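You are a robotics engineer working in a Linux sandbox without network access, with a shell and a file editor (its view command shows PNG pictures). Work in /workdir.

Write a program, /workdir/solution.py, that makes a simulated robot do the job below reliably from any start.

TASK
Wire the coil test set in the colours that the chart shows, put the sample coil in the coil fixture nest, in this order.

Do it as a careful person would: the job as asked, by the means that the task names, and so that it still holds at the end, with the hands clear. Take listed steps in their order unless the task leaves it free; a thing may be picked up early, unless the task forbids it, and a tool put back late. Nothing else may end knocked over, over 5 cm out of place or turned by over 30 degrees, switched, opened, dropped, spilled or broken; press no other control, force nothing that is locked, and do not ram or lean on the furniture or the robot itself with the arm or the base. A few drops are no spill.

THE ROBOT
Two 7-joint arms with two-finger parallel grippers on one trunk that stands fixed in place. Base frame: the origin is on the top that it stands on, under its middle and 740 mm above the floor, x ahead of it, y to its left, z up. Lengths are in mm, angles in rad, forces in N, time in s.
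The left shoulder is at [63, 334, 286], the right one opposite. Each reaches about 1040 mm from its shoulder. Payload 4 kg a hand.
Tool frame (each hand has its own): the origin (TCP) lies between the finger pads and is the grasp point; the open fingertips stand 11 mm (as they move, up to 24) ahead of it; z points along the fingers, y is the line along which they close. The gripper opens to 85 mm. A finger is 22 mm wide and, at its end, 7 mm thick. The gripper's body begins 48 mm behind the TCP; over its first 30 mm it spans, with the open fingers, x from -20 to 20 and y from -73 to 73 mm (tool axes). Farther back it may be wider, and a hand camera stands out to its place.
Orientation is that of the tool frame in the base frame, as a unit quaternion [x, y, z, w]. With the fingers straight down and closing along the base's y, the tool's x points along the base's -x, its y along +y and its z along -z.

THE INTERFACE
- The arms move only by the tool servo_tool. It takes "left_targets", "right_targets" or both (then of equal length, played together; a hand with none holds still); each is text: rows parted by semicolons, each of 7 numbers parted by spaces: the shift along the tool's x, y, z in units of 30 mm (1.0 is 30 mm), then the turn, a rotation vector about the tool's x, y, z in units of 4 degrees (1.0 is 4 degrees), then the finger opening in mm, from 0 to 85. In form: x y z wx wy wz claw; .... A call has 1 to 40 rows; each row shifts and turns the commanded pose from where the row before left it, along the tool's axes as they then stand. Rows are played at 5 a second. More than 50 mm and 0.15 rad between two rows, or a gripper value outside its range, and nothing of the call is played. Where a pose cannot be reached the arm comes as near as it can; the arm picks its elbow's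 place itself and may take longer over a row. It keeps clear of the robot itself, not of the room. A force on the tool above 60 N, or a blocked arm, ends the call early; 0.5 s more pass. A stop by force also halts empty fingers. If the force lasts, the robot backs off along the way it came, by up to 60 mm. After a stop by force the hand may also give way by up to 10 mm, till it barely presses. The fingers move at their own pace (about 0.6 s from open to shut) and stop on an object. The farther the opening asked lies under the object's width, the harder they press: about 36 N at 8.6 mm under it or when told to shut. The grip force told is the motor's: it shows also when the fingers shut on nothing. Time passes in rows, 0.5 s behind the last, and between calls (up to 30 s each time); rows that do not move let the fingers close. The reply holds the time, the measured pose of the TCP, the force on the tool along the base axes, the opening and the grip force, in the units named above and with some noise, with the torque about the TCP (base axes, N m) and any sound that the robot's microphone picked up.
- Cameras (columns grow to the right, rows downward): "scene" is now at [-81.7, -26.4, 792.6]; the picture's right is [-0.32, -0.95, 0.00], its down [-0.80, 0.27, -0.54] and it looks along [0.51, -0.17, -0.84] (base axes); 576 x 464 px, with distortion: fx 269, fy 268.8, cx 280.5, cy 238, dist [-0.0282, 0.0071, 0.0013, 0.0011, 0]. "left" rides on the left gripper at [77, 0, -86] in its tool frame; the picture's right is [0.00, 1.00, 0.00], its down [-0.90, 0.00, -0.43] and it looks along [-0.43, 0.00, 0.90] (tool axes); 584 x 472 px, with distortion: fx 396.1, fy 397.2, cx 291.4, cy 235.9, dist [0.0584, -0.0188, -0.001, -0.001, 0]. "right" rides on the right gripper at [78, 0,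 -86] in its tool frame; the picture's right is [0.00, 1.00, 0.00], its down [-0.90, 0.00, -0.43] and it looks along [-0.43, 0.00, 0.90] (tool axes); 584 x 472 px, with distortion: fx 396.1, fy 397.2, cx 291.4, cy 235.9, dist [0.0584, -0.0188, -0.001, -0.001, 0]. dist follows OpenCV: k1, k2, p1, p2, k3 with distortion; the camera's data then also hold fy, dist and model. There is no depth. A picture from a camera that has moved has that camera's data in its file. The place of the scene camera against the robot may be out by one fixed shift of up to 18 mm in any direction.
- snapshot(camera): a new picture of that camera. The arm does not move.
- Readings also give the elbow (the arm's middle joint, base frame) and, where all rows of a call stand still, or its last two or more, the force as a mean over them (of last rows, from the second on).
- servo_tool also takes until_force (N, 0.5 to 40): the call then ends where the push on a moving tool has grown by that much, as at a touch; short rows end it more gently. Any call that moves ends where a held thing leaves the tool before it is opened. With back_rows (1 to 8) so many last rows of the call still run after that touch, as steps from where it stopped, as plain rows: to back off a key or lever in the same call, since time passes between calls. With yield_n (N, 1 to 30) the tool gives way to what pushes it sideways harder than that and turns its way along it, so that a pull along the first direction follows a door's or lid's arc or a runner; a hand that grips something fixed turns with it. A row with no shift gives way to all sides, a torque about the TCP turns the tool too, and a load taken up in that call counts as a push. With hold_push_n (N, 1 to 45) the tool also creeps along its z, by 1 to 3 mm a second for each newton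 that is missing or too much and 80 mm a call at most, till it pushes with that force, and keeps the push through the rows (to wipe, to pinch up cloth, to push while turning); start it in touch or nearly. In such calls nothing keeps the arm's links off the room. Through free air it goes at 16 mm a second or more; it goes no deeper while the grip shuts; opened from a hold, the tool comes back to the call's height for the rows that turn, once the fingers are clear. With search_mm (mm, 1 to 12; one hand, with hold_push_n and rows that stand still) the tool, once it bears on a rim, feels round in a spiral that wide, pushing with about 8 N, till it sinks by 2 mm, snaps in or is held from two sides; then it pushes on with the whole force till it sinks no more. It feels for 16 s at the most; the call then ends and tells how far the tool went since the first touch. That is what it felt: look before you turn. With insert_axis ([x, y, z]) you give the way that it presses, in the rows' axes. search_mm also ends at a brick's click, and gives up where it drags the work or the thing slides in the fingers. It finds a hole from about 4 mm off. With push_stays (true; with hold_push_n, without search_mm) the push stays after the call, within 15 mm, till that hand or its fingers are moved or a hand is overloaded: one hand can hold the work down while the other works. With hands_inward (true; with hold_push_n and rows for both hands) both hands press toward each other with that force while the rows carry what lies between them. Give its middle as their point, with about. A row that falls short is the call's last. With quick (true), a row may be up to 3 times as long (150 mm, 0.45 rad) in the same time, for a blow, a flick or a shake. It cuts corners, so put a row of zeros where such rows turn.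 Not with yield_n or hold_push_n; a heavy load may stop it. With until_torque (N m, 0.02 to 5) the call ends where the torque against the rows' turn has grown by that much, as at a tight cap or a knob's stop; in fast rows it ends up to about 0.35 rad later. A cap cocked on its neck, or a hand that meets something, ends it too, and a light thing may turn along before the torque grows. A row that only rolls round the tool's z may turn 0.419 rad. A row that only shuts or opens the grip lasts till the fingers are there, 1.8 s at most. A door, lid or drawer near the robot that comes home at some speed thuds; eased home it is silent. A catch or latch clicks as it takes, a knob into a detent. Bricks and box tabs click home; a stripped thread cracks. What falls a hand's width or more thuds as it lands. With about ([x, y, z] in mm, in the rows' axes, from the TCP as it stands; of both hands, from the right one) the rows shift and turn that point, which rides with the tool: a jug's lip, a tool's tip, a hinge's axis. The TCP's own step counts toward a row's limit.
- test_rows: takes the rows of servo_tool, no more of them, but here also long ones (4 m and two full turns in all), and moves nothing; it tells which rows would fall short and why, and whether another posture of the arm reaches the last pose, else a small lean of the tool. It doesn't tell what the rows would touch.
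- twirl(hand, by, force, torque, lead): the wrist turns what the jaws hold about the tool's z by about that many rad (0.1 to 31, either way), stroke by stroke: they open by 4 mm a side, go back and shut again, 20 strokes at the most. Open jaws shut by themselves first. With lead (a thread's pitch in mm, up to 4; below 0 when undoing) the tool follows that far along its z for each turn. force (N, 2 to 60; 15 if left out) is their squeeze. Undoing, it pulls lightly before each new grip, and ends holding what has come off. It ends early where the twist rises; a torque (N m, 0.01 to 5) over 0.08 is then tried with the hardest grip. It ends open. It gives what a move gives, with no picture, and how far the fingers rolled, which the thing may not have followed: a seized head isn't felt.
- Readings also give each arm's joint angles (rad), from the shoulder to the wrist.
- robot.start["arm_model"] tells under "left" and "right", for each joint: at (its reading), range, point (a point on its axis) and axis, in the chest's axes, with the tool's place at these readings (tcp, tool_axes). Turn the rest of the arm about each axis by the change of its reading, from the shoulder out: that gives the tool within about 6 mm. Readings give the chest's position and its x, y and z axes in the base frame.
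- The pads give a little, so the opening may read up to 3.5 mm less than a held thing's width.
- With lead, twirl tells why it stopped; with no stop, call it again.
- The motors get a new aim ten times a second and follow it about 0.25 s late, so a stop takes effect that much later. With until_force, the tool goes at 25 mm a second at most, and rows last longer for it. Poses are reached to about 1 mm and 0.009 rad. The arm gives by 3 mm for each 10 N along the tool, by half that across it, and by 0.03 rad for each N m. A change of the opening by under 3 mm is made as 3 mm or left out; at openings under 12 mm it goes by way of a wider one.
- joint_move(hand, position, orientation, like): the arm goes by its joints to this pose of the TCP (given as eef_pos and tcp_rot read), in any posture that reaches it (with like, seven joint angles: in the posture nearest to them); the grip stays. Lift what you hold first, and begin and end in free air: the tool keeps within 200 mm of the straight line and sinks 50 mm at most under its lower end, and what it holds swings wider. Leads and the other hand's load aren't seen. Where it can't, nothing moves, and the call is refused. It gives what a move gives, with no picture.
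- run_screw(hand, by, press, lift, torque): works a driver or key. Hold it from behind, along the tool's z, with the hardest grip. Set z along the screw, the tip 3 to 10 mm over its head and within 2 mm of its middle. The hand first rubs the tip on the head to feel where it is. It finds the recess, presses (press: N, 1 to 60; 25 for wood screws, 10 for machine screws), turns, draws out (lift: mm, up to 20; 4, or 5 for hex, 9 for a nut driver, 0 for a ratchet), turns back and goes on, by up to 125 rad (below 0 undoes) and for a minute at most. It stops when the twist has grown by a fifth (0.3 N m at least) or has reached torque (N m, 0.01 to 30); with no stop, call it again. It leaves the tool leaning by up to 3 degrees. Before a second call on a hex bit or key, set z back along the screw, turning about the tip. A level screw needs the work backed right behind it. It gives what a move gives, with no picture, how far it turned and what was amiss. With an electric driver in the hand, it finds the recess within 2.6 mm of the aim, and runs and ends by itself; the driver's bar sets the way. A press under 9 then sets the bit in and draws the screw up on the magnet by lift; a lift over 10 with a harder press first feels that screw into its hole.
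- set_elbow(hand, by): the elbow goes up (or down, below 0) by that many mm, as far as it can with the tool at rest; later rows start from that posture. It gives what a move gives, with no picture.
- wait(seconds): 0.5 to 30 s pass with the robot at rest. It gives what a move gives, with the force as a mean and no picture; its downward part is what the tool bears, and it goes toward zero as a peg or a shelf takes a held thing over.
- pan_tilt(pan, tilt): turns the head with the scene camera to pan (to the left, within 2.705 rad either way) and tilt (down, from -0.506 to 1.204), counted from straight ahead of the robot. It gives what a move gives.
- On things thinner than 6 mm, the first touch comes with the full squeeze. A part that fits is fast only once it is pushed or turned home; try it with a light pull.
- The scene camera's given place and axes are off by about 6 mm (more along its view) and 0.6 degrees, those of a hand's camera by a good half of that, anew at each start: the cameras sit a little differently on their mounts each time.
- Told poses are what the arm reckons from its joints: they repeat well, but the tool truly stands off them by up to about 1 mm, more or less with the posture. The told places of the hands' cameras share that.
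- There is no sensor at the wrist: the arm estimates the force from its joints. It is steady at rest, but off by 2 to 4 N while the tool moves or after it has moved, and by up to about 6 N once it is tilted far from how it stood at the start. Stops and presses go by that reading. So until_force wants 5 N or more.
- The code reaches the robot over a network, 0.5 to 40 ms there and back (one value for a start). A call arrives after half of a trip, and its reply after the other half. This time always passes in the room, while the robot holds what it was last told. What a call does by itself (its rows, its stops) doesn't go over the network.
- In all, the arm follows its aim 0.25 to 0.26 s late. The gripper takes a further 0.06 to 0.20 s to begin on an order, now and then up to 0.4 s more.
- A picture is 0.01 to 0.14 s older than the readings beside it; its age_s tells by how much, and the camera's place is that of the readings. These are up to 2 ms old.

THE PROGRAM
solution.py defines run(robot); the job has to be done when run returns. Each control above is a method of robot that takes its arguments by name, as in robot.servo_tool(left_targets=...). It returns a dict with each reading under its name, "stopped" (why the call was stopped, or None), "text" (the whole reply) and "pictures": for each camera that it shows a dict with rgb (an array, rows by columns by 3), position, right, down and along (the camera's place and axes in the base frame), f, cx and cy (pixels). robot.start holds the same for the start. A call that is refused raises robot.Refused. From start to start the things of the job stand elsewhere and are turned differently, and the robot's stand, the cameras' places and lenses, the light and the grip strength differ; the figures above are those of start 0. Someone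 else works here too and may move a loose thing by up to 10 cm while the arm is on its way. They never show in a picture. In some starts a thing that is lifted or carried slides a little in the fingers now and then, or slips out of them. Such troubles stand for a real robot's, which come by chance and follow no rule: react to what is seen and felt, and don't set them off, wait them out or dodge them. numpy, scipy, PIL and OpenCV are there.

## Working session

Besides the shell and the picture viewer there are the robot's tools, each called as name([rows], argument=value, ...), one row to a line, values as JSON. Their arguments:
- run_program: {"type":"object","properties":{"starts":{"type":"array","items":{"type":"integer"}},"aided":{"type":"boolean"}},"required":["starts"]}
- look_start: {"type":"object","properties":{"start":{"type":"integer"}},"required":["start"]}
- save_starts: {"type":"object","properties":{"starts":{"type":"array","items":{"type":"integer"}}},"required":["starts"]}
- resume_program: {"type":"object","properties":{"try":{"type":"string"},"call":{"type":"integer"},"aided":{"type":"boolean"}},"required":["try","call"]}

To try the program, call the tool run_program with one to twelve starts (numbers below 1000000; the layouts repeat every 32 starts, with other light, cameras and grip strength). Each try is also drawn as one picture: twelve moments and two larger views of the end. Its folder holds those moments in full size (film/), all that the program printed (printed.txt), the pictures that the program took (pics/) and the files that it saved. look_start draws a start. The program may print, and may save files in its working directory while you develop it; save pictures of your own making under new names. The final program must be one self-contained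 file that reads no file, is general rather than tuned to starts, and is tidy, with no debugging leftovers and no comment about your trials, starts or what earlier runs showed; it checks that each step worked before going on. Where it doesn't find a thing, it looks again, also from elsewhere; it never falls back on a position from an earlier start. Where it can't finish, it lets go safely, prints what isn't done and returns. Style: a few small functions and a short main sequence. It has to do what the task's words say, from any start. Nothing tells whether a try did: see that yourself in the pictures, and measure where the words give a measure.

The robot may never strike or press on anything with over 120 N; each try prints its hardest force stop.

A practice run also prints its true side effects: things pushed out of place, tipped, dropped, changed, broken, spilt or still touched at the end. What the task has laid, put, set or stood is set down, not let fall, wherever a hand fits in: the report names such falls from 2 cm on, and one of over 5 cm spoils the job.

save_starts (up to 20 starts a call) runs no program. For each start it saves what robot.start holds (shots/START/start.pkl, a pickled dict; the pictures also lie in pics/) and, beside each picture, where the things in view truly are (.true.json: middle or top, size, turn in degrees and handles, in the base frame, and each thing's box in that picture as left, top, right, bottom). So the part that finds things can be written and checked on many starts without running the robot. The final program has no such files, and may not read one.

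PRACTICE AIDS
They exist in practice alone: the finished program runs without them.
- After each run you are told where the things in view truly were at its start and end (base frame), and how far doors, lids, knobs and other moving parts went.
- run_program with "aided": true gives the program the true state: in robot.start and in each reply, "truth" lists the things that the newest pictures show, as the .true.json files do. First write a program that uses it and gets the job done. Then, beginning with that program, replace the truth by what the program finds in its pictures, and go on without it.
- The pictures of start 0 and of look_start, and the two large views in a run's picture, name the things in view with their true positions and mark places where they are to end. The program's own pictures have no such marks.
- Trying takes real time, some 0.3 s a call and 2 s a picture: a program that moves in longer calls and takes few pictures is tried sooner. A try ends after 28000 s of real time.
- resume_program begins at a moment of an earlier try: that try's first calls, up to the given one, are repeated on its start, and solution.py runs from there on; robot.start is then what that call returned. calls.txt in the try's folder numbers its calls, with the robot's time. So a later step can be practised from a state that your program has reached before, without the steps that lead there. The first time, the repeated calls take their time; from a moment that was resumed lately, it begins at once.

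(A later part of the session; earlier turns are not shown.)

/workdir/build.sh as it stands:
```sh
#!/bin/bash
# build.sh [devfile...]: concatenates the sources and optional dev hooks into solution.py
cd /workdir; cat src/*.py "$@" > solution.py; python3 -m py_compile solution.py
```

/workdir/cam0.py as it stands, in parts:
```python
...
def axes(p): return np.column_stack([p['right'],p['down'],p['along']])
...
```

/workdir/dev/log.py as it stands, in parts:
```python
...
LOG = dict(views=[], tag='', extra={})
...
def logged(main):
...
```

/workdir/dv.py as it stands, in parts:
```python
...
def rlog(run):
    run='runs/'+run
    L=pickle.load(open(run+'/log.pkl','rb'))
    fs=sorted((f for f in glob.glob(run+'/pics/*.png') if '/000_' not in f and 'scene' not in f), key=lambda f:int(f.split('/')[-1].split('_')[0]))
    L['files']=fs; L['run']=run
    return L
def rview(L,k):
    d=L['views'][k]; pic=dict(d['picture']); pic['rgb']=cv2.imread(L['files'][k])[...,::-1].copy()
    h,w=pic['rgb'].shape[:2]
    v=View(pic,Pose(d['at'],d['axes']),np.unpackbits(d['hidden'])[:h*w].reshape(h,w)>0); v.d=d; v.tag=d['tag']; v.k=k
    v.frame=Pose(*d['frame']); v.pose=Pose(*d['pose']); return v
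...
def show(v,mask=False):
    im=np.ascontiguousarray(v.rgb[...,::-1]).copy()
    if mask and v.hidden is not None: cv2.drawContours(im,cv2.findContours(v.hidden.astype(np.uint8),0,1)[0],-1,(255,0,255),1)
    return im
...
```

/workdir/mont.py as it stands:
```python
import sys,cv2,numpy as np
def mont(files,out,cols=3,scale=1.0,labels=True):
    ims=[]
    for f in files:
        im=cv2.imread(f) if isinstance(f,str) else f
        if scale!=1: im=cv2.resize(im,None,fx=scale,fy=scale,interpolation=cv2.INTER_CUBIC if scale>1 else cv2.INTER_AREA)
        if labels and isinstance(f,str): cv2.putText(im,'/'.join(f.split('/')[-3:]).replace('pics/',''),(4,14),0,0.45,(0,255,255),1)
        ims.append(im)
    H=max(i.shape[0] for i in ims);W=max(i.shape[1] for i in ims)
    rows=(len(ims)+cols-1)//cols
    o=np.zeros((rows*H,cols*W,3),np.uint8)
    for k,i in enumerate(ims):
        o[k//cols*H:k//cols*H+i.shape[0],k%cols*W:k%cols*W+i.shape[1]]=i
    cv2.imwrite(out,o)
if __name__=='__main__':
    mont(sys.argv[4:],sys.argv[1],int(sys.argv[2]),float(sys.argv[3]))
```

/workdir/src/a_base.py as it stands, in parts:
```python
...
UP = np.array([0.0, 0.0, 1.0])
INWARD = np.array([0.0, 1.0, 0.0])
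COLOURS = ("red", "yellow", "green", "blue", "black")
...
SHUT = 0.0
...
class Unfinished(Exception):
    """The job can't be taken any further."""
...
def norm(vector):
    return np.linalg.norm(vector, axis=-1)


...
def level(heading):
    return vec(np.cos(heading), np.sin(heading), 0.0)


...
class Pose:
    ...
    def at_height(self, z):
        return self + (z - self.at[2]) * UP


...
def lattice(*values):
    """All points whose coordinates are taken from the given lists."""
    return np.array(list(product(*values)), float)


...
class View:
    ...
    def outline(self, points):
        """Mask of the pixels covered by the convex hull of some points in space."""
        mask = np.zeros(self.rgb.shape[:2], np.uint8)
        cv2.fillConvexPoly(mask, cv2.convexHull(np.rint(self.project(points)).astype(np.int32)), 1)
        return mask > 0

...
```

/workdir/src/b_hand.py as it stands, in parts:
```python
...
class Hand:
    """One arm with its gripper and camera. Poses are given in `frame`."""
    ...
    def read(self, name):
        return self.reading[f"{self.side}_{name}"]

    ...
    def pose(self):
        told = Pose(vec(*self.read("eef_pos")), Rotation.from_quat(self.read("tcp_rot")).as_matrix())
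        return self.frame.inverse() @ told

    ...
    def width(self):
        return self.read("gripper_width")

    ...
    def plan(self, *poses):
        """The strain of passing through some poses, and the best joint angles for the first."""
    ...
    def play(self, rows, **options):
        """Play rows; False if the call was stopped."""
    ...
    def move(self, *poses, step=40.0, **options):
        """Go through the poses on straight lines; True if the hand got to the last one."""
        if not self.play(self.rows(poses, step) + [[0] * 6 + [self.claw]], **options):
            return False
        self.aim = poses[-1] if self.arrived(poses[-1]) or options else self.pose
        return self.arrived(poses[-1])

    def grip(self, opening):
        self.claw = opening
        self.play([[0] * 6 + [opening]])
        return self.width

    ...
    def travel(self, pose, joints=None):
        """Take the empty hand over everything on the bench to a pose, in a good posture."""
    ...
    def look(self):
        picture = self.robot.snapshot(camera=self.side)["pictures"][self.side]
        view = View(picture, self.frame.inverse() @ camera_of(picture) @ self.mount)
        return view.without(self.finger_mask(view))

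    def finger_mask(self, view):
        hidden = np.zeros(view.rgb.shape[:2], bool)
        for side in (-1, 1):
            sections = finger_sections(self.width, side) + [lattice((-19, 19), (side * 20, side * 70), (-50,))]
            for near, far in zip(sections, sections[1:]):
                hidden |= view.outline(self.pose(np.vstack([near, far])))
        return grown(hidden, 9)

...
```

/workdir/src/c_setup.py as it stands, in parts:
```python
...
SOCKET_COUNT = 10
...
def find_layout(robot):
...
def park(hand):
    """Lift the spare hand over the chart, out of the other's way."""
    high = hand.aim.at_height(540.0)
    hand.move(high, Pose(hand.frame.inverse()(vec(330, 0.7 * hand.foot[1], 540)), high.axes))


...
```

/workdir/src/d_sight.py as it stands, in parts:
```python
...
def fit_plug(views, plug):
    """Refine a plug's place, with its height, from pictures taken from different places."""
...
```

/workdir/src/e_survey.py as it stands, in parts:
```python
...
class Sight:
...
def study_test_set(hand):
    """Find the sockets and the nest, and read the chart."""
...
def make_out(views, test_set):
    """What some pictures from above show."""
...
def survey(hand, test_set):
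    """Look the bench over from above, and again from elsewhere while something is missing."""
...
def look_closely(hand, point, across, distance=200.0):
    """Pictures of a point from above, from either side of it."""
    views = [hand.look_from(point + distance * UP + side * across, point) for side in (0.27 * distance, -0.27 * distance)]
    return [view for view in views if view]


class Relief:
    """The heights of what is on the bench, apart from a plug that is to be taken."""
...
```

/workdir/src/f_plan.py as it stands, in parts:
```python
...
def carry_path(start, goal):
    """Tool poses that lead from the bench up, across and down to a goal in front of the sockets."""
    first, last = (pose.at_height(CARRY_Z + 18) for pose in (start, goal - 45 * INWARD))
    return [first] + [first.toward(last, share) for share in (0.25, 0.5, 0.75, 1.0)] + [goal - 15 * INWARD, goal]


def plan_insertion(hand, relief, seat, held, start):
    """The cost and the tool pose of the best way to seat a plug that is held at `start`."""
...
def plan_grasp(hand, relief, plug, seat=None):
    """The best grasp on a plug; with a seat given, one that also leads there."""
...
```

View /workdir/v/a.png

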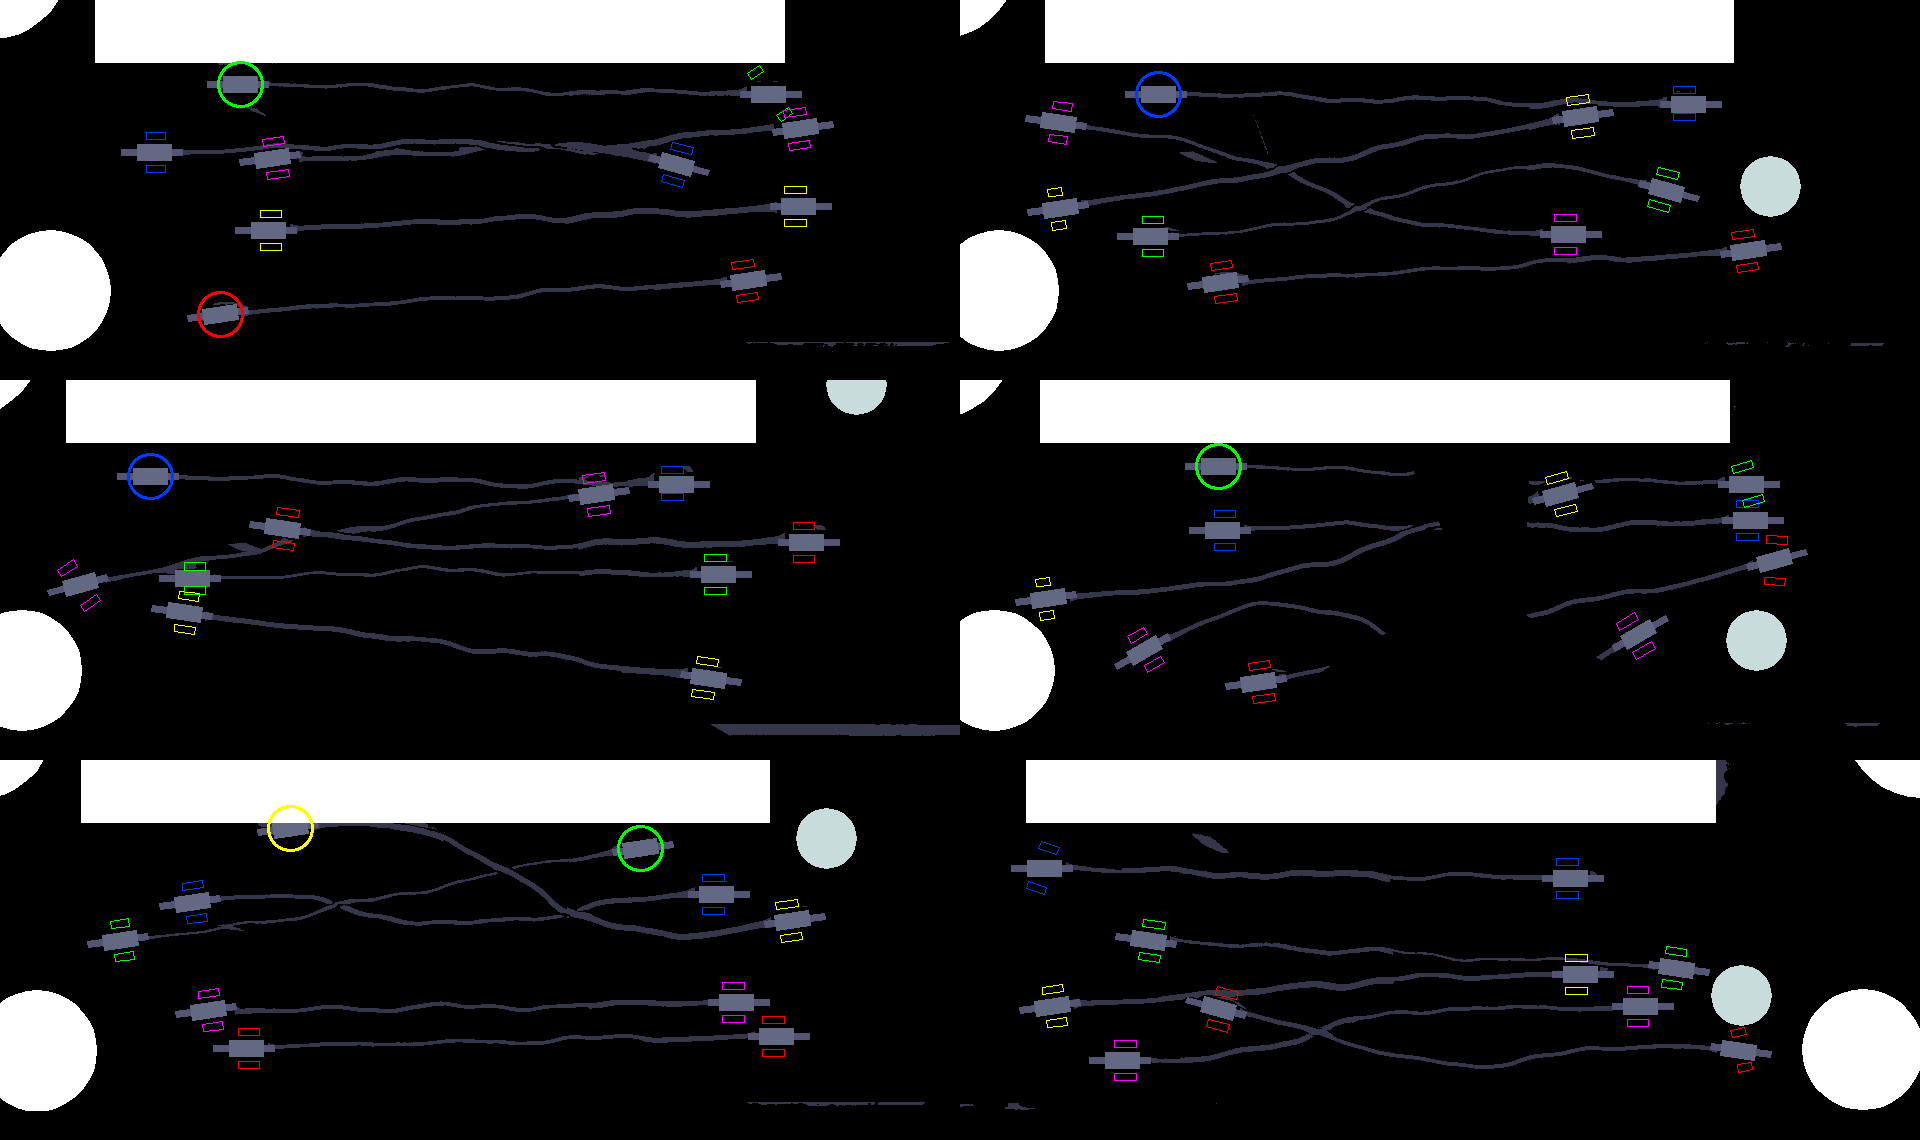

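```bash
cd /workdir; cat > src/g_wire.py <<'E'


# ---------------------------------------------------------------- wiring

def pinch(hand, tool, opening, widths):
    """Come down on a thing and shut the fingers; True if they hold something of the right width."""
    hover = tool + 70 * UP
    if not hand.travel(hover, hand.plan(hover, tool)[1]):
        return False
    hand.grip(opening)
    if hand.move(tool + 16 * UP) and not hand.move(tool, until_force=8):
        hand.move(hand.aim + 1.5 * UP)
    if norm(hand.pose.at - tool.at) < 5 and widths[0] < hand.grip(SHUT) < widths[1]:
        return True
    let_go(hand, opening)
    return False


def let_go(hand, opening):
    hand.grip(opening)
    hand.move(hand.aim + 15 * UP, hand.aim + 75 * UP, step=20)


def take_plug(hand, test_set, sight, plug, seat):
    """Look at a plug from close by and take it; its pose in tool axes, or None."""
    views = look_closely(hand, plug.at, level(plug.heading + np.pi / 2))
    near = make_out(views, test_set)
    seen = [other for other in near.loose if other.colour == plug.colour and norm(other.at - plug.at) < 20]
    if not seen:
        say("not seen", plug)
        return None
    plug = fit_plug(views, seen[0])
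    others = [other for other in near.loose + sight.loose if other.colour != plug.colour or norm(other.at - plug.at) > 20]
    near = Sight([plug] + others, sight.plugged, sight.coil if near.coil is None else near.coil, near.cables)
    grasp = plan_grasp(hand, Relief(test_set, near, plug), plug, seat)
    say("grasp", plug, grasp, hand)
    if grasp.cost == np.inf or not pinch(hand, grasp.tool, grasp.opening, (11.0, 14.8)):
        say("no grip", hand)
        return None
    return grasp.held


def push_home(hand, tool):
    """Feel for the socket and push the held plug in; True if it went home."""
    for push, search in ((25, 5), (35, 9)):
        hand.play([[0] * 6 + [SHUT]] * 10, hold_push_n=push, search_mm=search,
                  insert_axis=(INWARD @ hand.aim.axes).tolist())
        hand.aim = hand.pose
        say("push", hand.pose.at - tool.at, hand)
        if "snap" in hand.reading["text"] or hand.pose.at[1] > tool.at[1] - 1.5:
            return True
        hand.move(tool - 21 * INWARD, step=10)
    return False


def plug_in(hand, test_set, sight, plug, socket):
    seat = test_set.seat(socket)
    held = take_plug(hand, test_set, sight, plug, seat)
    if held is None:
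        return False
    _, tool = plan_insertion(hand, Relief(test_set, sight, plug), seat, held, hand.aim)
    path = carry_path(hand.aim, tool - 20 * INWARD)
    tag("held"); hand.look()
    carried = hand.move(*path[:-2], until_force=12)
    say("carried", carried, hand)
    hand.look()
    if carried and hand.move(*path[-2:], until_force=12):
        hand.look()
        if push_home(hand, tool):
            let_go(hand, 24.0)
            tag("seated"); hand.look()
            return True
    hand.move(hand.aim - 40 * INWARD)
    hand.move(hand.aim.at_height(20), until_force=7)
    let_go(hand, 30.0)
    return False


def open_jobs(test_set, sight):
    """Each loose plug with the socket it belongs in."""
    jobs = []
    for colour in COLOURS:
        plugs = sorted((plug for plug in sight.loose if plug.colour == colour), key=lambda plug: plug.at[0])
        sockets = [k for k, wanted in enumerate(test_set.colours) if wanted == colour and k not in sight.plugged]
        jobs += zip(plugs, sockets)
    return jobs


def wire(hand, test_set):
    misses = np.zeros(SOCKET_COUNT)
    for _ in range(16):
        tag("survey")
        sight = survey(hand, test_set)
        say("survey", sight, hand)
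        if len(sight.plugged) == SOCKET_COUNT:
            return sight
        choices = []
        for plug, socket in open_jobs(test_set, sight):
            cost = plan_grasp(hand, Relief(test_set, sight, plug), plug, test_set.seat(socket)).cost
            begun = any(other.colour == plug.colour for other in sight.plugged.values())
            choices.append((cost + 3 * misses[socket] - 5 * begun, plug, socket))
        cost, plug, socket = min(choices, key=lambda choice: choice[0], default=(np.inf, None, None))
        if cost == np.inf:
            raise Unfinished("no plug can be taken")
        tag("close")
        say("job", socket, plug, cost)
        misses[socket] += not plug_in(hand, test_set, sight, plug, socket)
    raise Unfinished("the wiring took too many tries")
E
cat > src/z_main.py <<'E'


def run(robot):
    try:
        frame = find_layout(robot)
        hand, spare = (Hand(robot, side, frame) for side in ("right", "left")[::1 if frame.axes[0, 0] > 0 else -1])
        park(spare)
        test_set = study_test_set(hand)
        say("set", test_set)
        wire(hand, test_set)
    except Unfinished as reason:
        print("Not done:", reason)
E
cat > dev/run.py <<'E'


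LOG['said'] = []
def tag(name): LOG['tag'] = name
def say(*items):
    out = []
    for it in items:
        if isinstance(it, Hand):
            r = it.reading; text = r['text']
            out.append('[t%d #%d w%.1f F%s %s %s]' % (r['clock'], len(LOG['calls']), it.width, np.round(it.read('force')).astype(int).tolist(), (r['stopped'] or '')[:70], text[text.find('heard'):][:20].split('\n')[0] if 'heard' in text else ''))
        elif isinstance(it, Plug): out.append('%s%s h%d r%d s%.2f' % (it.colour, it.at, np.degrees(it.heading), np.degrees(it.rise), it.score))
        elif isinstance(it, Grasp):
            out.append('cost %.1f' % it.cost + ('' if it.tool is None else ' z%.1f open%d zaxis%s held%s' % (it.tool.at[2], it.opening, np.round(it.tool.axes[:, 2] * 100).astype(int), it.held.at)))
        elif isinstance(it, Sight):
            out.append('loose ' + ' '.join('%s(%d,%d)' % (p.colour[:3], *p.at[:2]) for p in it.loose) + ' | in ' + ' '.join('%d:%d/%.1f' % (k, -16 - p.at[1], p.score) for k, p in it.plugged.items()) + ' | coil %s' % it.coil)
        elif isinstance(it, TestSet): LOG['extra']['set'] = dict(it.__dict__); out.append('%s' % it.nest)
        elif isinstance(it, float): out.append('%.2f' % it)
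        else: out.append(str(it))
    LOG['said'].append('v%d ' % len(LOG['views']) + ' '.join(out))
run = logged(run)
E
python3 - <<'E'
s=open('/workdir/src/b_hand.py').read()
s=s.replace("[lattice((-19, 19), (side * 20, side * 70), (-50,))]","[lattice((-19, 19), (side * 20, side * 75), (-45,))]")
s=s.replace('''            for near, far in zip(sections, sections[1:]):
                hidden |= view.outline(self.pose(np.vstack([near, far])))
''','''            hidden |= view.outline(self.pose(np.vstack(sections[:3])))
            hidden |= view.outline(self.pose(np.vstack(sections[1:])))
''')
open('/workdir/src/b_hand.py','w').write(s)
E
cat > said.py <<'E'
import pickle,sys,re
for r in sys.argv[1].split(','):
    L=pickle.load(open(f'runs/{r}/log.pkl','rb')); print('==',r)
    for l in L['said']:
        if len(sys.argv)<3 or re.search(sys.argv[2],l): print(l[:230])
E
./build.sh dev/log.py dev/run.py
```

```text
(no output)
```

run_program(starts=[0,5,25], aided=true)

```text
start 0: the program ran to its end; ended at 57 s after 54 calls; force stops 0; side effects: none; picture: runs/011_start0/film.png
truly, at the start (base frame, mm): red lead middle [581.0, -318.0, 2.0]; red plug middle [314.0, -314.0, 7.0], turned 89.0 degrees; red plug middle [848.0, -322.0, 7.0], turned -91.0 degrees; black lead middle [455.0, -301.0, 2.0]; black plug middle [188.0, -305.0, 7.0], turned 91.0 degrees; black plug middle [722.0, -296.0, 7.0], turned -89.0 degrees; yellow lead middle [565.0, -213.0, 3.0]; yellow plug middle [298.0, -209.0, 7.0], turned 90.0 degrees; yellow plug middle [830.0, -236.0, 7.0], turned -98.0 degrees; green lead middle [345.0, -173.0, 3.0]; green plug middle [89.0, -120.0, 7.0], turned 93.0 degrees; green plug middle [603.0, -225.0, 7.0], turned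 -91.0 degrees; blue lead middle [490.0, -179.0, 2.0]; blue plug middle [224.0, -156.0, 7.0], turned 86.0 degrees; blue plug middle [756.0, -201.0, 7.0], turned -95.0 degrees; sample coil middle [898.0, -132.0, 21.0], turned 22.0 degrees
truly, at the end (base frame, mm): red lead middle [581.0, -318.0, 2.0]; red plug middle [314.0, -314.0, 7.0], turned 89.0 degrees; red plug middle [848.0, -322.0, 7.0], turned -91.0 degrees; black lead middle [455.0, -301.0, 2.0]; black plug middle [188.0, -305.0, 7.0], turned 91.0 degrees; black plug middle [722.0, -296.0, 7.0], turned -89.0 degrees; yellow lead middle [565.0, -213.0, 3.0]; yellow plug middle [298.0, -209.0, 7.0], turned 90.0 degrees; yellow plug middle [830.0, -236.0, 7.0], turned -98.0 degrees; green lead middle [345.0, -173.0, 3.0]; green plug middle [89.0, -120.0, 7.0], turned 93.0 degrees; green plug middle [603.0, -225.0, 7.0], turned -91.0 degrees; blue lead middle [490.0, -179.0, 2.0]; blue plug middle [224.0, -156.0, 7.0], turned 86.0 degrees; blue plug middle [756.0, -201.0, 7.0], turned -95.0 degrees; sample coil middle [898.0, -132.0, 21.0], turned 22.0 degrees
Not done: the nest wasn't found

start 5: the program ran to its end; ended at 893 s after 422 calls; force stops 0; side effects: none; picture: runs/011_start5/film.png
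truly, at the start (base frame, mm): red lead middle [511.0, -350.0, 2.0]; red plug middle [244.0, -345.0, 7.0], turned 89.0 degrees; red plug middle [778.0, -354.0, 7.0], turned -91.0 degrees; black lead middle [571.0, -303.0, 2.0]; black plug middle [304.0, -294.0, 7.0], turned 88.0 degrees; black plug middle [837.0, -311.0, 7.0], turned -92.0 degrees; yellow lead middle [562.0, -230.0, 2.0]; yellow plug middle [295.0, -231.0, 7.0], turned 90.0 degrees; yellow plug middle [829.0, -228.0, 7.0], turned -89.0 degrees; green lead middle [436.0, -219.0, 2.0]; green plug middle [169.0, -219.0, 7.0], turned 90.0 degrees; green plug middle [703.0, -219.0, 7.0], turned -90.0 degrees; blue lead middle [439.0, -183.0, 2.0]; blue plug middle [172.0, -184.0, 7.0], turned 90.0 degrees; blue plug middle [706.0, -182.0, 7.0], turned -90.0 degrees; sample coil middle [844.0, -181.0, 21.0], turned -171.0 degrees
truly, at the end (base frame, mm): red lead middle [347.0, -188.0, 21.0]; red plug middle [205.0, -114.0, 30.0], turned 1.0 degrees; red plug middle [315.0, -113.0, 30.0], turned 1.0 degrees; black lead middle [356.0, -188.0, 12.0]; black plug middle [155.0, -113.0, 30.0], turned 1.0 degrees; black plug middle [461.0, -113.0, 30.0], turned 0.0 degrees; yellow lead middle [431.0, -289.0, 7.0]; yellow plug middle [277.0, -210.0, 7.0], turned 28.0 degrees; yellow plug middle [507.0, -113.0, 30.0], turned 0.0 degrees; green lead middle [570.0, -213.0, 13.0]; green plug middle [553.0, -113.0, 30.0], turned 0.0 degrees; green plug middle [695.0, -113.0, 30.0], turned 0.0 degrees; blue lead middle [615.0, -218.0, 13.0]; blue plug middle [599.0, -115.0, 30.0], turned -1.0 degrees; blue plug middle [745.0, -113.0, 30.0], turned 0.0 degrees; sample coil middle [844.0, -181.0, 21.0], turned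 -171.0 degrees
Not done: no plug can be taken

start 25: the program ran to its end; ended at 1390 s after 703 calls; force stops 0; side effects: none; picture: runs/011_start25/film.png
truly, at the start (base frame, mm): red lead middle [446.0, 328.0, 3.0]; red plug middle [706.0, 286.0, 7.0], turned -103.0 degrees; red plug middle [181.0, 330.0, 7.0], turned 86.0 degrees; black lead middle [544.0, 307.0, 2.0]; black plug middle [808.0, 340.0, 7.0], turned -90.0 degrees; black plug middle [279.0, 287.0, 7.0], turned 94.0 degrees; yellow lead middle [603.0, 266.0, 2.0]; yellow plug middle [870.0, 286.0, 7.0], turned -85.0 degrees; yellow plug middle [337.0, 253.0, 7.0], turned 91.0 degrees; green lead middle [510.0, 233.0, 2.0]; green plug middle [777.0, 218.0, 7.0], turned -93.0 degrees; green plug middle [243.0, 248.0, 7.0], turned 87.0 degrees; blue lead middle [612.0, 152.0, 2.0]; blue plug middle [879.0, 147.0, 7.0], turned -91.0 degrees; blue plug middle [346.0, 158.0, 7.0], turned 89.0 degrees; sample coil middle [178.0, 274.0, 21.0], turned -173.0 degrees
truly, at the end (base frame, mm): red lead middle [714.0, 312.0, 4.0]; red plug middle [769.0, 180.0, 7.0], turned 158.0 degrees; black lead middle [659.0, 305.0, 5.0]; black plug middle [852.0, 175.0, 7.0], turned -156.0 degrees; black plug middle [450.0, 230.0, 7.0], turned 151.0 degrees; yellow lead middle [569.0, 303.0, 3.0]; green lead middle [323.0, 254.0, 7.0]; green plug middle [447.0, 117.0, 30.0], turned -180.0 degrees; green plug middle [89.0, 210.0, 7.0], turned 106.0 degrees; blue lead middle [359.0, 227.0, 14.0]; blue plug middle [401.0, 168.0, 14.0], turned 166.0 degrees; blue plug middle [255.0, 113.0, 30.0], turned -180.0 degrees; sample coil middle [178.0, 274.0, 21.0], turned -173.0 degrees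; coil fixture nest top [470.0, 45.0, 62.0], turned 180.0 degrees; wiring chart middle [512.0, -208.0, 203.0], turned 180.0 degrees
Traceback (most recent call last):
  File "solution.py", line 1172, in run
    main(Spy(robot))
    ~~~~^^^^^^^^^^^^
  File "solution.py", line 1136, in run
    wire(hand, test_set)
    ~~~~^^^^^^^^^^^^^^^^
  File "solution.py", line 1125, in wire
    misses[socket] += not plug_in(hand, test_set, sight, plug, socket)
                          ~~~~~~~^^^^^^^^^^^^^^^^^^^^^^^^^^^^^^^^^^^^^
  File "solution.py", line 1076, in plug_in
    held = take_plug(hand, test_set, sight, plug, seat)
  File "solution.py", line 1045, in take_plug
    near = make_out(views, test_set)
  File "solution.py", line 845, in make_out
    likeness, coil = max((spot_coil(view, LYING) for view in views), key=lambda pair: pair[0])
                     ~~~^^^^^^^^^^^^^^^^^^^^^^^^^^^^^^^^^^^^^^^^^^^^^^^^^^^^^^^^^^^^^^^^^^^^^^
ValueError: max() iterable argument is empty
```

```bash
cd /workdir; python3 said.py 011_start5 | cut -c1-200
```

```text
== 011_start5
v11 set [23.5 55.  62. ]
v18 survey loose yel(-208,-132) blu(-330,-84) red(-258,-246) gre(-334,-120) yel(320,-126) gre(194,-118) blu(200,-82) red(272,-254) bla(-200,-194) bla(330,-208) | in  | coil [340. -78.   0.] [t90 #55 w
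v18 job 4 black[ 330.  -208.     6.5] h352 r0 s1.15 0.10
v20 grasp black[ 328.2 -210.9    7.7] h-2 r1 s0.59 cost 0.1 z27.2 open26 zaxis[ 17  -1 -98] held[ 3.9  0.  20.4] [t102 #60 w85.2 F[-1, 0, 0]  ]
v21 carried True [t129 #67 w13.2 F[-1, 0, -1]  ]
v23 push [-0.2  0.9  1.8] [t137 #71 w12.8 F[-2, -1, -1] stopped in row 10 (right hand): it sank and bears again, or is held fr heard: snap]
v31 survey loose yel(-210,-132) red(-258,-246) blu(-332,-84) gre(-334,-120) yel(320,-128) blu(198,-82) gre(196,-118) red(270,-254) bla(-312,-168) | in 4:-2/1.0 | coil [340. -81.   0.] [t183 #95 w85.2 
v31 job 0 black[-312.  -168.     6.5] h150 r0 s1.21 -2.20
v33 grasp black[-311.7 -168.8    7.2] h147 r2 s0.57 cost 2.3 z28.2 open26 zaxis[-42  27 -87] held[ 2.2  0.  23. ] [t203 #100 w85.2 F[-1, 0, -1]  ]
v34 carried True [t226 #109 w13.2 F[0, -1, -1]  ]
v36 push [ 0.9 -5.4  1.2] [t238 #113 w12.8 F[-2, -3, -2] stopped in row 10 (right hand): it sank and bears again, or is held fr ]
v36 push [0.6 4.3 0.7] [t246 #115 w12.8 F[-1, -2, -1] stopped in row 10 (right hand): it sank and bears again, or is held fr heard: snap]
v44 survey loose yel(-210,-132) red(-260,-246) blu(-332,-84) yel(320,-128) gre(196,-118) blu(198,-82) gre(-334,-120) red(272,-254) | in 0:-1/1.1 4:-2/1.0 | coil [340. -78.   0.] [t284 #139 w85.2 F[-1,
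v44 job 9 blue[198.  -82.    6.5] h0 r0 s1.40 0.12
v46 grasp blue[197.3 -81.    8. ] h0 r0 s1.06 cost 0.0 z27.2 open26 zaxis[ 17   0 -98] held[ 3.9  0.  20.2] [t296 #144 w85.2 F[-2, 1, -2]  ]
v47 carried True [t315 #153 w13.2 F[-2, -1, -1]  ]
v49 push [ 0.3 -2.3  1.8] [t321 #157 w12.8 F[-2, -1, -2] stopped in row 10 (right hand): it sank and bears again, or is held fr ]
v49 push [0.2 7.8 0.8] [t328 #159 w13.2 F[-2, -2, 0] stopped in row 10 (right hand): it sank and bears again, or is held fr heard: snap]
v57 survey loose yel(-208,-132) blu(-218,-90) red(-260,-246) yel(318,-128) gre(194,-118) red(270,-254) gre(-334,-120) | in 0:0/1.1 4:0/1.1 9:-1/1.3 | coil [340. -78.   0.] [t372 #182 w85.2 F[-1, 0, -1
v57 job 7 blue[-218.   -90.     6.5] h172 r0 s1.52 -4.85
v59 grasp blue[-218.2  -89.1    7.6] h173 r0 s1.13 cost 0.5 z31.2 open26 zaxis[-17   2 -98] held[-3.1 -0.  24.5] [t384 #187 w85.2 F[0, -1, -1]  ]
v60 carried True [t416 #196 w13.2 F[-1, 0, -1]  ]
v62 push [-0.4 -1.   0.6] [t424 #200 w12.8 F[-1, -2, -1] stopped in row 10 (right hand): it sank and bears again, or is held fr ]
v70 survey loose yel(-204,-126) red(-258,-246) gre(-332,-120) yel(318,-128) red(270,-254) gre(194,-120) | in 0:-1/1.0 4:-2/1.0 7:1/1.3 9:-1/1.3 | coil [340. -78.   0.] [t461 #222 w85.2 F[-1, 0, -2]  ]
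v70 job 2 red[ 270.  -254.     6.5] h0 r0 s1.33 0.32
v72 grasp red[ 269.2 -253.6    7.2] h-1 r1 s1.05 cost 0.3 z27.2 open26 zaxis[ 17   0 -98] held[ 3.8  0.  21. ] [t473 #227 w85.2 F[-1, 2, -1]  ]
v73 carried True [t502 #234 w13.2 F[-2, -2, -1]  ]
v75 push [ 0.2 -4.1  1.7] [t509 #238 w12.8 F[0, -2, -2] stopped in row 10 (right hand): it sank and bears again, or is held fr ]
v75 push [-0.1  7.1  0.1] [t516 #240 w12.8 F[-1, 0, -2] stopped in row 10 (right hand): it sank and bears again, or is held fr heard: snap]
v79 survey loose yel(-206,-126) gre(-334,-120) red(-342,-248) yel(320,-126) gre(194,-120) | in 0:1/1.1 2:-1/1.3 4:-2/1.1 7:1/1.3 9:-1/1.3 | coil [337. -78.   0.] [t539 #253 w85.2 F[1, 0, 1]  ]
v79 job 1 red[-342.  -248.     6.5] h127 r0 s1.47 -2.11
v81 grasp red[-343.4 -243.6    9. ] h125 r1 s1.11 cost 1.8 z27.5 open26 zaxis[-37  53 -77] held[-0.6  0.  24.7] [t549 #258 w85.2 F[-2, -1, 0]  ]
v82 carried True [t576 #267 w12.8 F[0, -2, -1]  ]
v84 push [ 1.3 -0.1  1.7] [t583 #271 w12.8 F[-1, -2, -1] stopped in row 10 (right hand): it sank and bears again, or is held fr heard: snap]
v92 survey loose yel(-206,-126) yel(318,-128) gre(-334,-120) gre(196,-120) | in 0:-1/1.0 1:0/1.3 2:-1/1.3 4:-2/1.0 7:1/1.3 9:-1/1.3 | coil [338. -78.   0.] [t622 #295 w85.2 F[0, -2, -1]  ]
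v92 job 8 green[ 196.  -120.     6.5] h0 r0 s1.30 0.44
v94 grasp green[ 195.3 -120.6    7.2] h0 r0 s0.96 cost 0.1 z29.5 open26 zaxis[   0    0 -100] held[ 4.  -0.  22.3] [t633 #300 w85.2 F[0, 1, 0]  ]
v95 carried True [t651 #309 w13.2 F[0, -1, -1]  ]
v97 push [ 0.  -3.1  0.4] [t658 #313 w12.8 F[-2, -2, 0] stopped in row 10 (right hand): it sank and bears again, or is held fr ]
v97 push [ 0.4  7.2 -0. ] [t664 #315 w12.8 F[-1, -2, -1] stopped in row 10 (right hand): it sank and bears again, or is held fr heard: snap]
v105 survey loose yel(-206,-126) gre(-270,-112) yel(318,-128) | in 0:0/1.0 1:0/1.3 2:-1/1.3 4:-2/1.0 7:1/1.3 8:-2/1.3 9:-1/1.3 | coil [340. -78.   0.] [t707 #338 w85.2 F[0, 1, 0]  ]
v105 job 6 green[-270.  -112.     6.5] h180 r0 s1.43 -4.68
v107 grasp green[-270.  -111.8    9.3] h177 r1 s1.09 cost 0.7 z31.1 open20 zaxis[-34   1 -94] held[-2.5  0.  24.2] [t719 #343 w85.2 F[-2, 0, -1]  ]
v108 carried True [t751 #352 w12.8 F[-1, 0, -1]  ]
v110 push [-0.4 -3.3  2.3] [t758 #356 w12.8 F[-1, -2, -1] stopped in row 10 (right hand): it sank and bears again, or is held fr ]
v110 push [-0.1 11.5  1.2] [t765 #358 w13.2 F[-1, -1, 0] stopped in row 10 (right hand): it sank and bears again, or is held fr heard: snap]
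v118 survey loose yel(-202,-128) yel(320,-128) | in 0:1/1.0 1:0/1.3 2:-1/1.3 4:-2/1.0 6:-2/1.3 7:1/1.3 8:-2/1.3 9:-1/1.3 | coil [340. -78.   0.] [t804 #381 w85.2 F[-1, 0, -1]  ]
v118 job 5 yellow[ 320.  -128.     6.5] h7 r0 s1.39 0.15
v120 grasp yellow[ 318.9 -127.7    7.6] h4 r0 s1.08 cost 1.1 z27.2 open34 zaxis[ 16   7 -98] held[ 7.4  0.  21.2] [t814 #386 w85.2 F[-1, 0, 0]  ]
v121 carried True [t837 #393 w12.8 F[0, 0, 0]  ]
v123 push [-0.1 -3.2  2. ] [t844 #397 w12.8 F[-2, -1, -2] stopped in row 10 (right hand): it sank and bears again, or is held fr ]
v123 push [-0.1  7.4  0.5] [t850 #399 w12.8 F[-2, 1, -1] stopped in row 10 (right hand): it sank and bears again, or is held fr heard: snap]
v131 survey loose yel(-228,-114) | in 0:-2/1.0 1:0/1.3 2:-1/1.3 4:-2/1.0 5:0/1.3 6:-2/1.3 7:1/1.3 8:-2/1.3 9:-1/1.3 | coil [340. -78.   0.] [t892 #422 w85.2 F[-1, 1, 0]  ]
```

```bash
cd /workdir; python3 said.py 011_start25 'job|grasp|no grip|not seen|carried|push' | cut -c1-190 | head -70
```

```text
== 011_start25
v18 job 6 green[-312.  -120.     6.5] h172 r0 s1.37 0.14
v20 grasp green[-312.6 -118.3    7. ] h177 r1 s1.05 cost 0.2 z29.5 open26 zaxis[   0    0 -100] held[ 4.   0.  22.5] [t112 #67 w85.3 F[-1, 1, -1]  ]
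v21 carried True [t136 #74 w13.3 F[3, 0, -1]  ]
v23 push [ 1.2 -3.   2.4] [t145 #78 w12.8 F[2, 3, -2] stopped in row 10 (left hand): it sank and bears again, or is held fro ]
v23 push [ 0.9 -1.4  2. ] [t151 #80 w12.8 F[2, 2, -1] stopped in row 10 (left hand): it sank and bears again, or is held fro ]
v34 job 8 green[ 322.  -130.     6.5] h337 r0 s1.31 -0.61
v36 grasp green[ 321.6 -130.1    7. ] h336 r1 s0.98 cost inf [t256 #134 w85.3 F[-2, 1, -1]  ]
v36 no grip [t256 #134 w85.3 F[-2, 1, -1]  ]
v43 job 4 black[ 180.  -186.     6.5] h0 r0 s1.14 0.17
v45 grasp black[ 177.9 -187.6    6.5] h3 r2 s0.63 cost 0.1 z28.1 open26 zaxis[ 34   2 -94] held[-2.6  0.  23.9] [t331 #168 w85.3 F[0, 1, 1]  ]
v46 carried True [t360 #177 w13.3 F[-1, 1, -1]  ]
v48 push [ 0.8 -6.1  2.4] [t369 #181 w12.8 F[0, 2, -2] stopped in row 10 (left hand): it sank and bears again, or is held fro ]
v48 push [ 0.4 -5.4  2.3] [t374 #183 w12.8 F[1, 3, 0] stopped in row 10 (left hand): it sank and bears again, or is held fro ]
v58 job 3 yellow[-406.  -186.     6.5] h180 r0 s1.49 0.15
v60 grasp yellow[-405.7 -185.4    6.5] h185 r3 s1.09 cost 2.3 z31.1 open26 zaxis[-34  -3 -94] held[-2.2  0.  25.4] [t456 #233 w85.3 F[0, 0, -3]  ]
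v61 carried True [t476 #240 w13.3 F[1, 0, 0]  ]
v63 push [ 1.8 -4.5  2.7] [t486 #244 w13.3 F[1, 3, -1] stopped in row 10 (left hand): it sank and bears again, or is held fro ]
v63 push [ 0.6 -2.6  1.7] [t491 #246 w13.3 F[0, 3, -1] stopped in row 10 (left hand): it sank and bears again, or is held fro ]
v68 job 1 red[-244.  -196.     6.5] h142 r0 s1.32 0.31
v70 grasp red[-244.  -196.     6.5] h143 r1 s1.08 cost 0.3 z27.2 open26 zaxis[-14  10 -98] held[-3.6  0.  21.7] [t542 #274 w85.3 F[2, 2, -2]  ]
v71 carried True [t565 #283 w13.3 F[1, 0, -2]  ]
v73 push [ 0.8 -4.1  2.1] [t572 #287 w12.8 F[0, 2, 0] stopped in row 10 (left hand): it sank and bears again, or is held fro ]
v73 push [ 0.7 -3.4  1.9] [t577 #289 w12.8 F[1, 3, -3] stopped in row 10 (left hand): it sank and bears again, or is held fro ]
v83 job 2 red[  98.  -230.     6.5] h352 r0 s1.35 0.00
v85 grasp red[  98.3 -230.6    6.7] h354 r0 s1.00 cost 0.0 z27.2 open26 zaxis[ 17  -2 -98] held[-3.7 -0.  21.5] [t662 #340 w85.3 F[1, -1, -2]  ]
v86 carried True [t693 #349 w13.3 F[-2, 0, -1]  ]
v88 push [ 0.6 -4.5  2.5] [t700 #353 w12.8 F[0, 2, -2] stopped in row 10 (left hand): it sank and bears again, or is held fro ]
v88 push [ 0.7 -3.3  2.5] [t706 #355 w12.8 F[-1, 4, -1] stopped in row 10 (left hand): it sank and bears again, or is held fro ]
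v98 job 9 blue[110.  -58.    6.5] h0 r0 s1.34 0.63
v100 grasp blue[112.  -58.4   6.5] h-1 r1 s1.01 cost 0.6 z27.2 open26 zaxis[ 17   0 -98] held[-3.6  0.  21.7] [t798 #407 w85.3 F[0, 1, 0]  ]
v101 carried True [t821 #416 w13.3 F[1, -1, 0]  ]
v103 push [ 0.2 -3.3  1.5] [t829 #420 w12.8 F[-2, 4, -2] stopped in row 10 (left hand): it sank and bears again, or is held fro ]
v103 push [0.6 0.2 1.6] [t833 #422 w12.8 F[-2, 3, -2] stopped in row 10 (left hand): it sank and bears again, or is held fro heard: snap]
v114 job 7 blue[-256.   -46.     6.5] h180 r0 s1.47 -4.24
v116 grasp blue[-254.6  -46.3    6.5] h176 r2 s1.10 cost 1.1 z29.5 open20 zaxis[   0    0 -100] held[ 8.  0. 23.] [t917 #469 w85.3 F[1, 0, -3]  ]
v117 carried True [t940 #476 w13.3 F[4, 0, -1]  ]
v119 push [ 0.9 -4.2  2.5] [t949 #480 w13.3 F[-1, 2, -1] stopped in row 10 (left hand): it sank and bears again, or is held fro ]
v119 push [ 1.  -1.7  1.2] [t954 #482 w12.8 F[-1, 2, -4] stopped in row 10 (left hand): it sank and bears again, or is held fro ]
v129 job 7 blue[ 54.  -76.    6.5] h75 r0 s1.28 -1.44
v131 grasp blue[ 56.5 -77.2  10.6] h91 r5 s0.61 cost 0.2 z32.8 open26 zaxis[ -1  17 -98] held[ 0.6  0.  22.4] [t1063 #536 w85.3 F[2, 1, 0]  ]
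v132 carried True [t1075 #543 w13.3 F[0, 1, -1]  ]
v134 push [  2.5 -11.3   4.8] [t1096 #547 w12.8 F[4, 10, -1]  ]
v134 push [  8.7 -11.9  -0.5] [t1114 #549 w12.8 F[0, 8, 1]  ]
v144 job 0 black[-382.  -240.     6.5] h157 r0 s1.24 0.78
v146 grasp black[-381.7 -240.9    7.4] h153 r0 s0.68 cost 0.7 z28.1 open26 zaxis[-31  15 -94] held[-2.9  0.  23.1] [t1203 #598 w85.3 F[2, 0, -1]  ]
v147 carried True [t1229 #607 w13.3 F[2, 1, -2]  ]
v149 push [ 1.6 -3.5  3.4] [t1238 #611 w12.8 F[2, 3, -3] stopped in row 10 (left hand): it sank and bears again, or is held fro ]
v149 push [ 1.5 -2.5  3.4] [t1243 #613 w12.8 F[1, 2, -1] stopped in row 10 (left hand): it sank and bears again, or is held fro ]
v152 job 7 blue[ 62.  -70.    6.5] h105 r0 s1.24 1.56
v154 grasp blue[ 58.6 -71.9   9.6] h84 r5 s0.59 cost 0.1 z30.7 open26 zaxis[  2  17 -98] held[-3.6  0.  22.1] [t1274 #633 w84.7 F[0, 1, -1]  ]
v154 no grip [t1288 #642 w26.1 F[0, 2, -3]  ]
v157 job 5 yellow[ 166.  -204.     6.5] h0 r0 s1.30 1.82
v159 grasp yellow[ 163.2 -205.2    6.5] h4 r1 s1.04 cost 1.6 z31.2 open26 zaxis[ 17   1 -98] held[-2.9  0.  25.6] [t1316 #659 w85.3 F[0, -1, -1]  ]
v160 carried True [t1344 #668 w13.3 F[0, 0, -1]  ]
v162 push [ 0.6 -5.2  1.9] [t1350 #672 w12.8 F[0, 4, -4] stopped in row 10 (left hand): it sank and bears again, or is held fro ]
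v162 push [ 0.6 -3.4  1.2] [t1355 #674 w12.8 F[1, 1, -2] stopped in row 10 (left hand): it sank and bears again, or is held fro ]
v165 job 5 yellow[-32.  -76.    6.5] h97 r0 s1.44 3.03
```

```bash
cd /workdir; ls -la --time-style=full-iso runs/011_start*/log.pkl runs/011_start25/film.png solution.py | cut -c24-; cat > t2.py <<'E'
from dv import *
for run,ks in (('011_start5',(156,157,158,159)),('011_start25',(181,183))):
    L=rlog(run)
    for k in ks:
        n,kw,r=L['calls'][k-1]; print(k,n,{a:b for a,b in kw.items() if 'targets' not in a}); print('   ',r['text'][:900].replace('\n',' | '))
L=rlog('011_start0'); L5=rlog('011_start5'); L25=rlog('011_start25')
ims=[show(rview(L,len(L['views'])-1))]+[show(rview(L5,k)) for k in (48,49,128,129)]+[show(rview(L25,k)) for k in (47,)]
mont(ims,'v/a.png',3,1)
E
python3 t2.py
```

```text
t  3018281 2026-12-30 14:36:20.171063548 +0000 runs/011_start0/log.pkl
t  1233794 1970-01-01 00:00:00.000000000 +0000 runs/011_start25/film.png
t 11203477 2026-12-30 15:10:08.775149111 +0000 runs/011_start25/log.pkl
t  8870877 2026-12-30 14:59:45.639122828 +0000 runs/011_start5/log.pkl
t    55292 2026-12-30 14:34:42.318790866 +0000 solution.py
156 snapshot {'camera': 'right'}
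    taken
157 servo_tool {'hold_push_n': 25, 'search_mm': 5, 'insert_axis': [0.9868232532116264, -6.123233995736766e-17, 0.16180193732097964]}
    clock: 321.7 | left_eef_pos: [454.6, 65.2, 495.1] | left_tcp_rot: [0.0, 1.0, -0.002, 0.001] | left_force: [1.0, -0.8, 0.9] | left_mean force: [1.25, -0.47, 0.33] | left_wrist_torque: [0.2, -0.01, 0.12] | left_gripper_width: 85.2 | left_grip_force: 0.0 | left_joint angles: [0.567, 0.485, -0.051, 0.6, 0.024, 2.053, 2.541] | left_elbow: [227.8, 228.8, 657.9] | right_eef_pos: [745.4, -125.5, 52.0] | right_tcp_rot: [0.704, 0.708, 0.032, -0.047] | right_force: [-1.9, -1.1, -2.2] | right_mean force: [-2.44, -9.19, 0.17] | right_wrist_torque: [-0.03, 0.03, -0.15] | right_gripper_width: 12.8 | right_grip_force: 32.6 | right_joint angles: [0.175, 1.293, -0.349, 0.45, 0.225, 1.408, 1.267] | right_elbow: [458.9, -266.0, 403.1] | right joints allow a turn about the tool's z of: [4.538, -1.92] | the right tool went since the first touch: [0.3, 11.6, 1.2] | chest position: [0.1, -0.1, 285.7] | chest axes: [[1.0, 0.0001, 0.0], [-0.0001, 1.0, 0.0]
158 servo_tool {}
    clock: 322.8 | left_eef_pos: [454.5, 65.3, 495.1] | left_tcp_rot: [0.0, 1.0, -0.002, 0.001] | left_force: [1.0, -0.6, 0.8] | left_wrist_torque: [0.19, 0.0, 0.11] | left_gripper_width: 85.2 | left_grip_force: 0.1 | left_joint angles: [0.567, 0.485, -0.051, 0.6, 0.024, 2.053, 2.541] | left_elbow: [227.8, 228.8, 657.9] | right_eef_pos: [744.5, -143.6, 50.4] | right_tcp_rot: [0.707, 0.703, 0.058, -0.056] | right_force: [-1.2, 0.0, -1.4] | right_wrist_torque: [-0.05, -0.15, -0.01] | right_gripper_width: 12.8 | right_grip_force: 32.6 | right_joint angles: [0.103, 1.236, -0.375, 0.609, 0.206, 1.288, 1.286] | right_elbow: [454.9, -295.0, 427.2] | right joints allow a turn about the tool's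 z of: [4.538, -1.92] | chest position: [0.1, -0.1, 285.7] | chest axes: [[1.0, -0.0001, 0.0], [0.0001, 1.0, 0.0], [0.0, 0.0, 1.0]] | head pan, tilt: [-0.271, 0.955]
159 servo_tool {'hold_push_n': 35, 'search_mm': 9, 'insert_axis': [0.9868232532116264, -6.123233995736766e-17, 0.16180193732097964]}
    clock: 328.2 | left_eef_pos: [454.6, 65.6, 495.1] | left_tcp_rot: [0.0, 1.0, -0.002, 0.001] | left_force: [0.7, -0.5, 2.0] | left_mean force: [0.95, -0.67, 0.91] | left_wrist_torque: [0.14, 0.0, 0.11] | left_gripper_width: 85.2 | left_grip_force: 0.1 | left_joint angles: [0.567, 0.485, -0.051, 0.602, 0.024, 2.051, 2.541] | left_elbow: [227.8, 228.8, 657.9] | right_eef_pos: [745.3, -115.4, 51.0] | right_tcp_rot: [0.708, 0.706, -0.023, -0.001] | right_force: [-1.6, -1.6, -0.2] | right_mean force: [-2.86, -15.49, 1.43] | right_wrist_torque: [-0.04, 0.08, -0.06] | right_gripper_width: 13.2 | right_grip_force: 33.2 | right_joint angles: [0.304, 1.45, -0.262, 0.056, 0.279, 1.679, 1.25] | right_elbow: [459.9, -210.0, 338.2] | right joints allow a turn about the tool's z of: [4.189, -1.745] | the right tool went since the first touch: [0.8, 17.7, 0.7] | chest position: [0.1, -0.0, 285.7] | chest axes: [[1.0, 0.0002, 0.0], [-0.0002, 1.0, 0
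181 servo_tool {'hold_push_n': 25, 'search_mm': 5, 'insert_axis': [-0.9511007056497633, 6.123233995736766e-17, 0.30888096042411306]}
    clock: 369.3 | left_eef_pos: [539.4, 132.3, 53.7] | left_tcp_rot: [0.698, 0.701, -0.106, 0.098] | left_force: [0.1, 1.8, -2.0] | left_mean force: [-2.27, 9.69, 1.47] | left_wrist_torque: [-0.46, 0.2, -0.05] | left_gripper_width: 12.8 | left_grip_force: 43.9 | left_joint angles: [0.314, 0.764, 0.15, 1.677, -0.595, 0.745, -1.33] | left_elbow: [338.8, 245.0, 589.1] | right_eef_pos: [374.8, 28.9, 494.2] | right_tcp_rot: [0.001, 1.0, 0.002, 0.003] | right_force: [1.8, 0.1, 0.3] | right_mean force: [1.59, 1.3, 1.16] | right_wrist_torque: [-0.11, 0.12, 0.07] | right_gripper_width: 85.3 | right_grip_force: 0.0 | right_joint angles: [0.838, 0.489, -0.026, 0.6, 0.014, 2.047, 2.285] | right_elbow: [196.2, -186.9, 658.1] | left joints allow a turn about the tool's z of: [5.76, -1.571] | the left tool went since the first touch: [-0.7, -10.8, 2.6] | chest position: [-0.0, 0.1, 285.8] | chest axes: [[1.0, -0.0001, 0.0], [0.0001, 1.0, 0.0], [0.0
183 servo_tool {'hold_push_n': 35, 'search_mm': 9, 'insert_axis': [-0.9511007056497633, 6.123233995736766e-17, 0.30888096042411306]}
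    clock: 374.5 | left_eef_pos: [539.8, 131.6, 53.6] | left_tcp_rot: [0.701, 0.7, -0.104, 0.086] | left_force: [1.1, 2.7, 0.0] | left_mean force: [-1.16, 10.63, -0.09] | left_wrist_torque: [-0.36, 0.18, 0.03] | left_gripper_width: 12.8 | left_grip_force: 44.1 | left_joint angles: [0.339, 0.773, 0.173, 1.651, -0.571, 0.777, -1.363] | left_elbow: [340.0, 237.2, 585.9] | right_eef_pos: [374.9, 28.7, 494.1] | right_tcp_rot: [0.001, 1.0, 0.002, 0.003] | right_force: [1.3, 1.2, -0.9] | right_mean force: [1.75, 0.09, 0.42] | right_wrist_torque: [-0.2, 0.03, 0.1] | right_gripper_width: 85.3 | right_grip_force: 0.1 | right_joint angles: [0.838, 0.487, -0.026, 0.6, 0.014, 2.046, 2.285] | right_elbow: [196.2, -186.9, 658.1] | left joints allow a turn about the tool's z of: [5.76, -1.396] | the left tool went since the first touch: [0.0, -11.1, 2.2] | chest position: [-0.0, 0.1, 285.8] | chest axes: [[1.0, -0.0001, 0.0], [0.0001, 1.0, 0.0], [0.0
```

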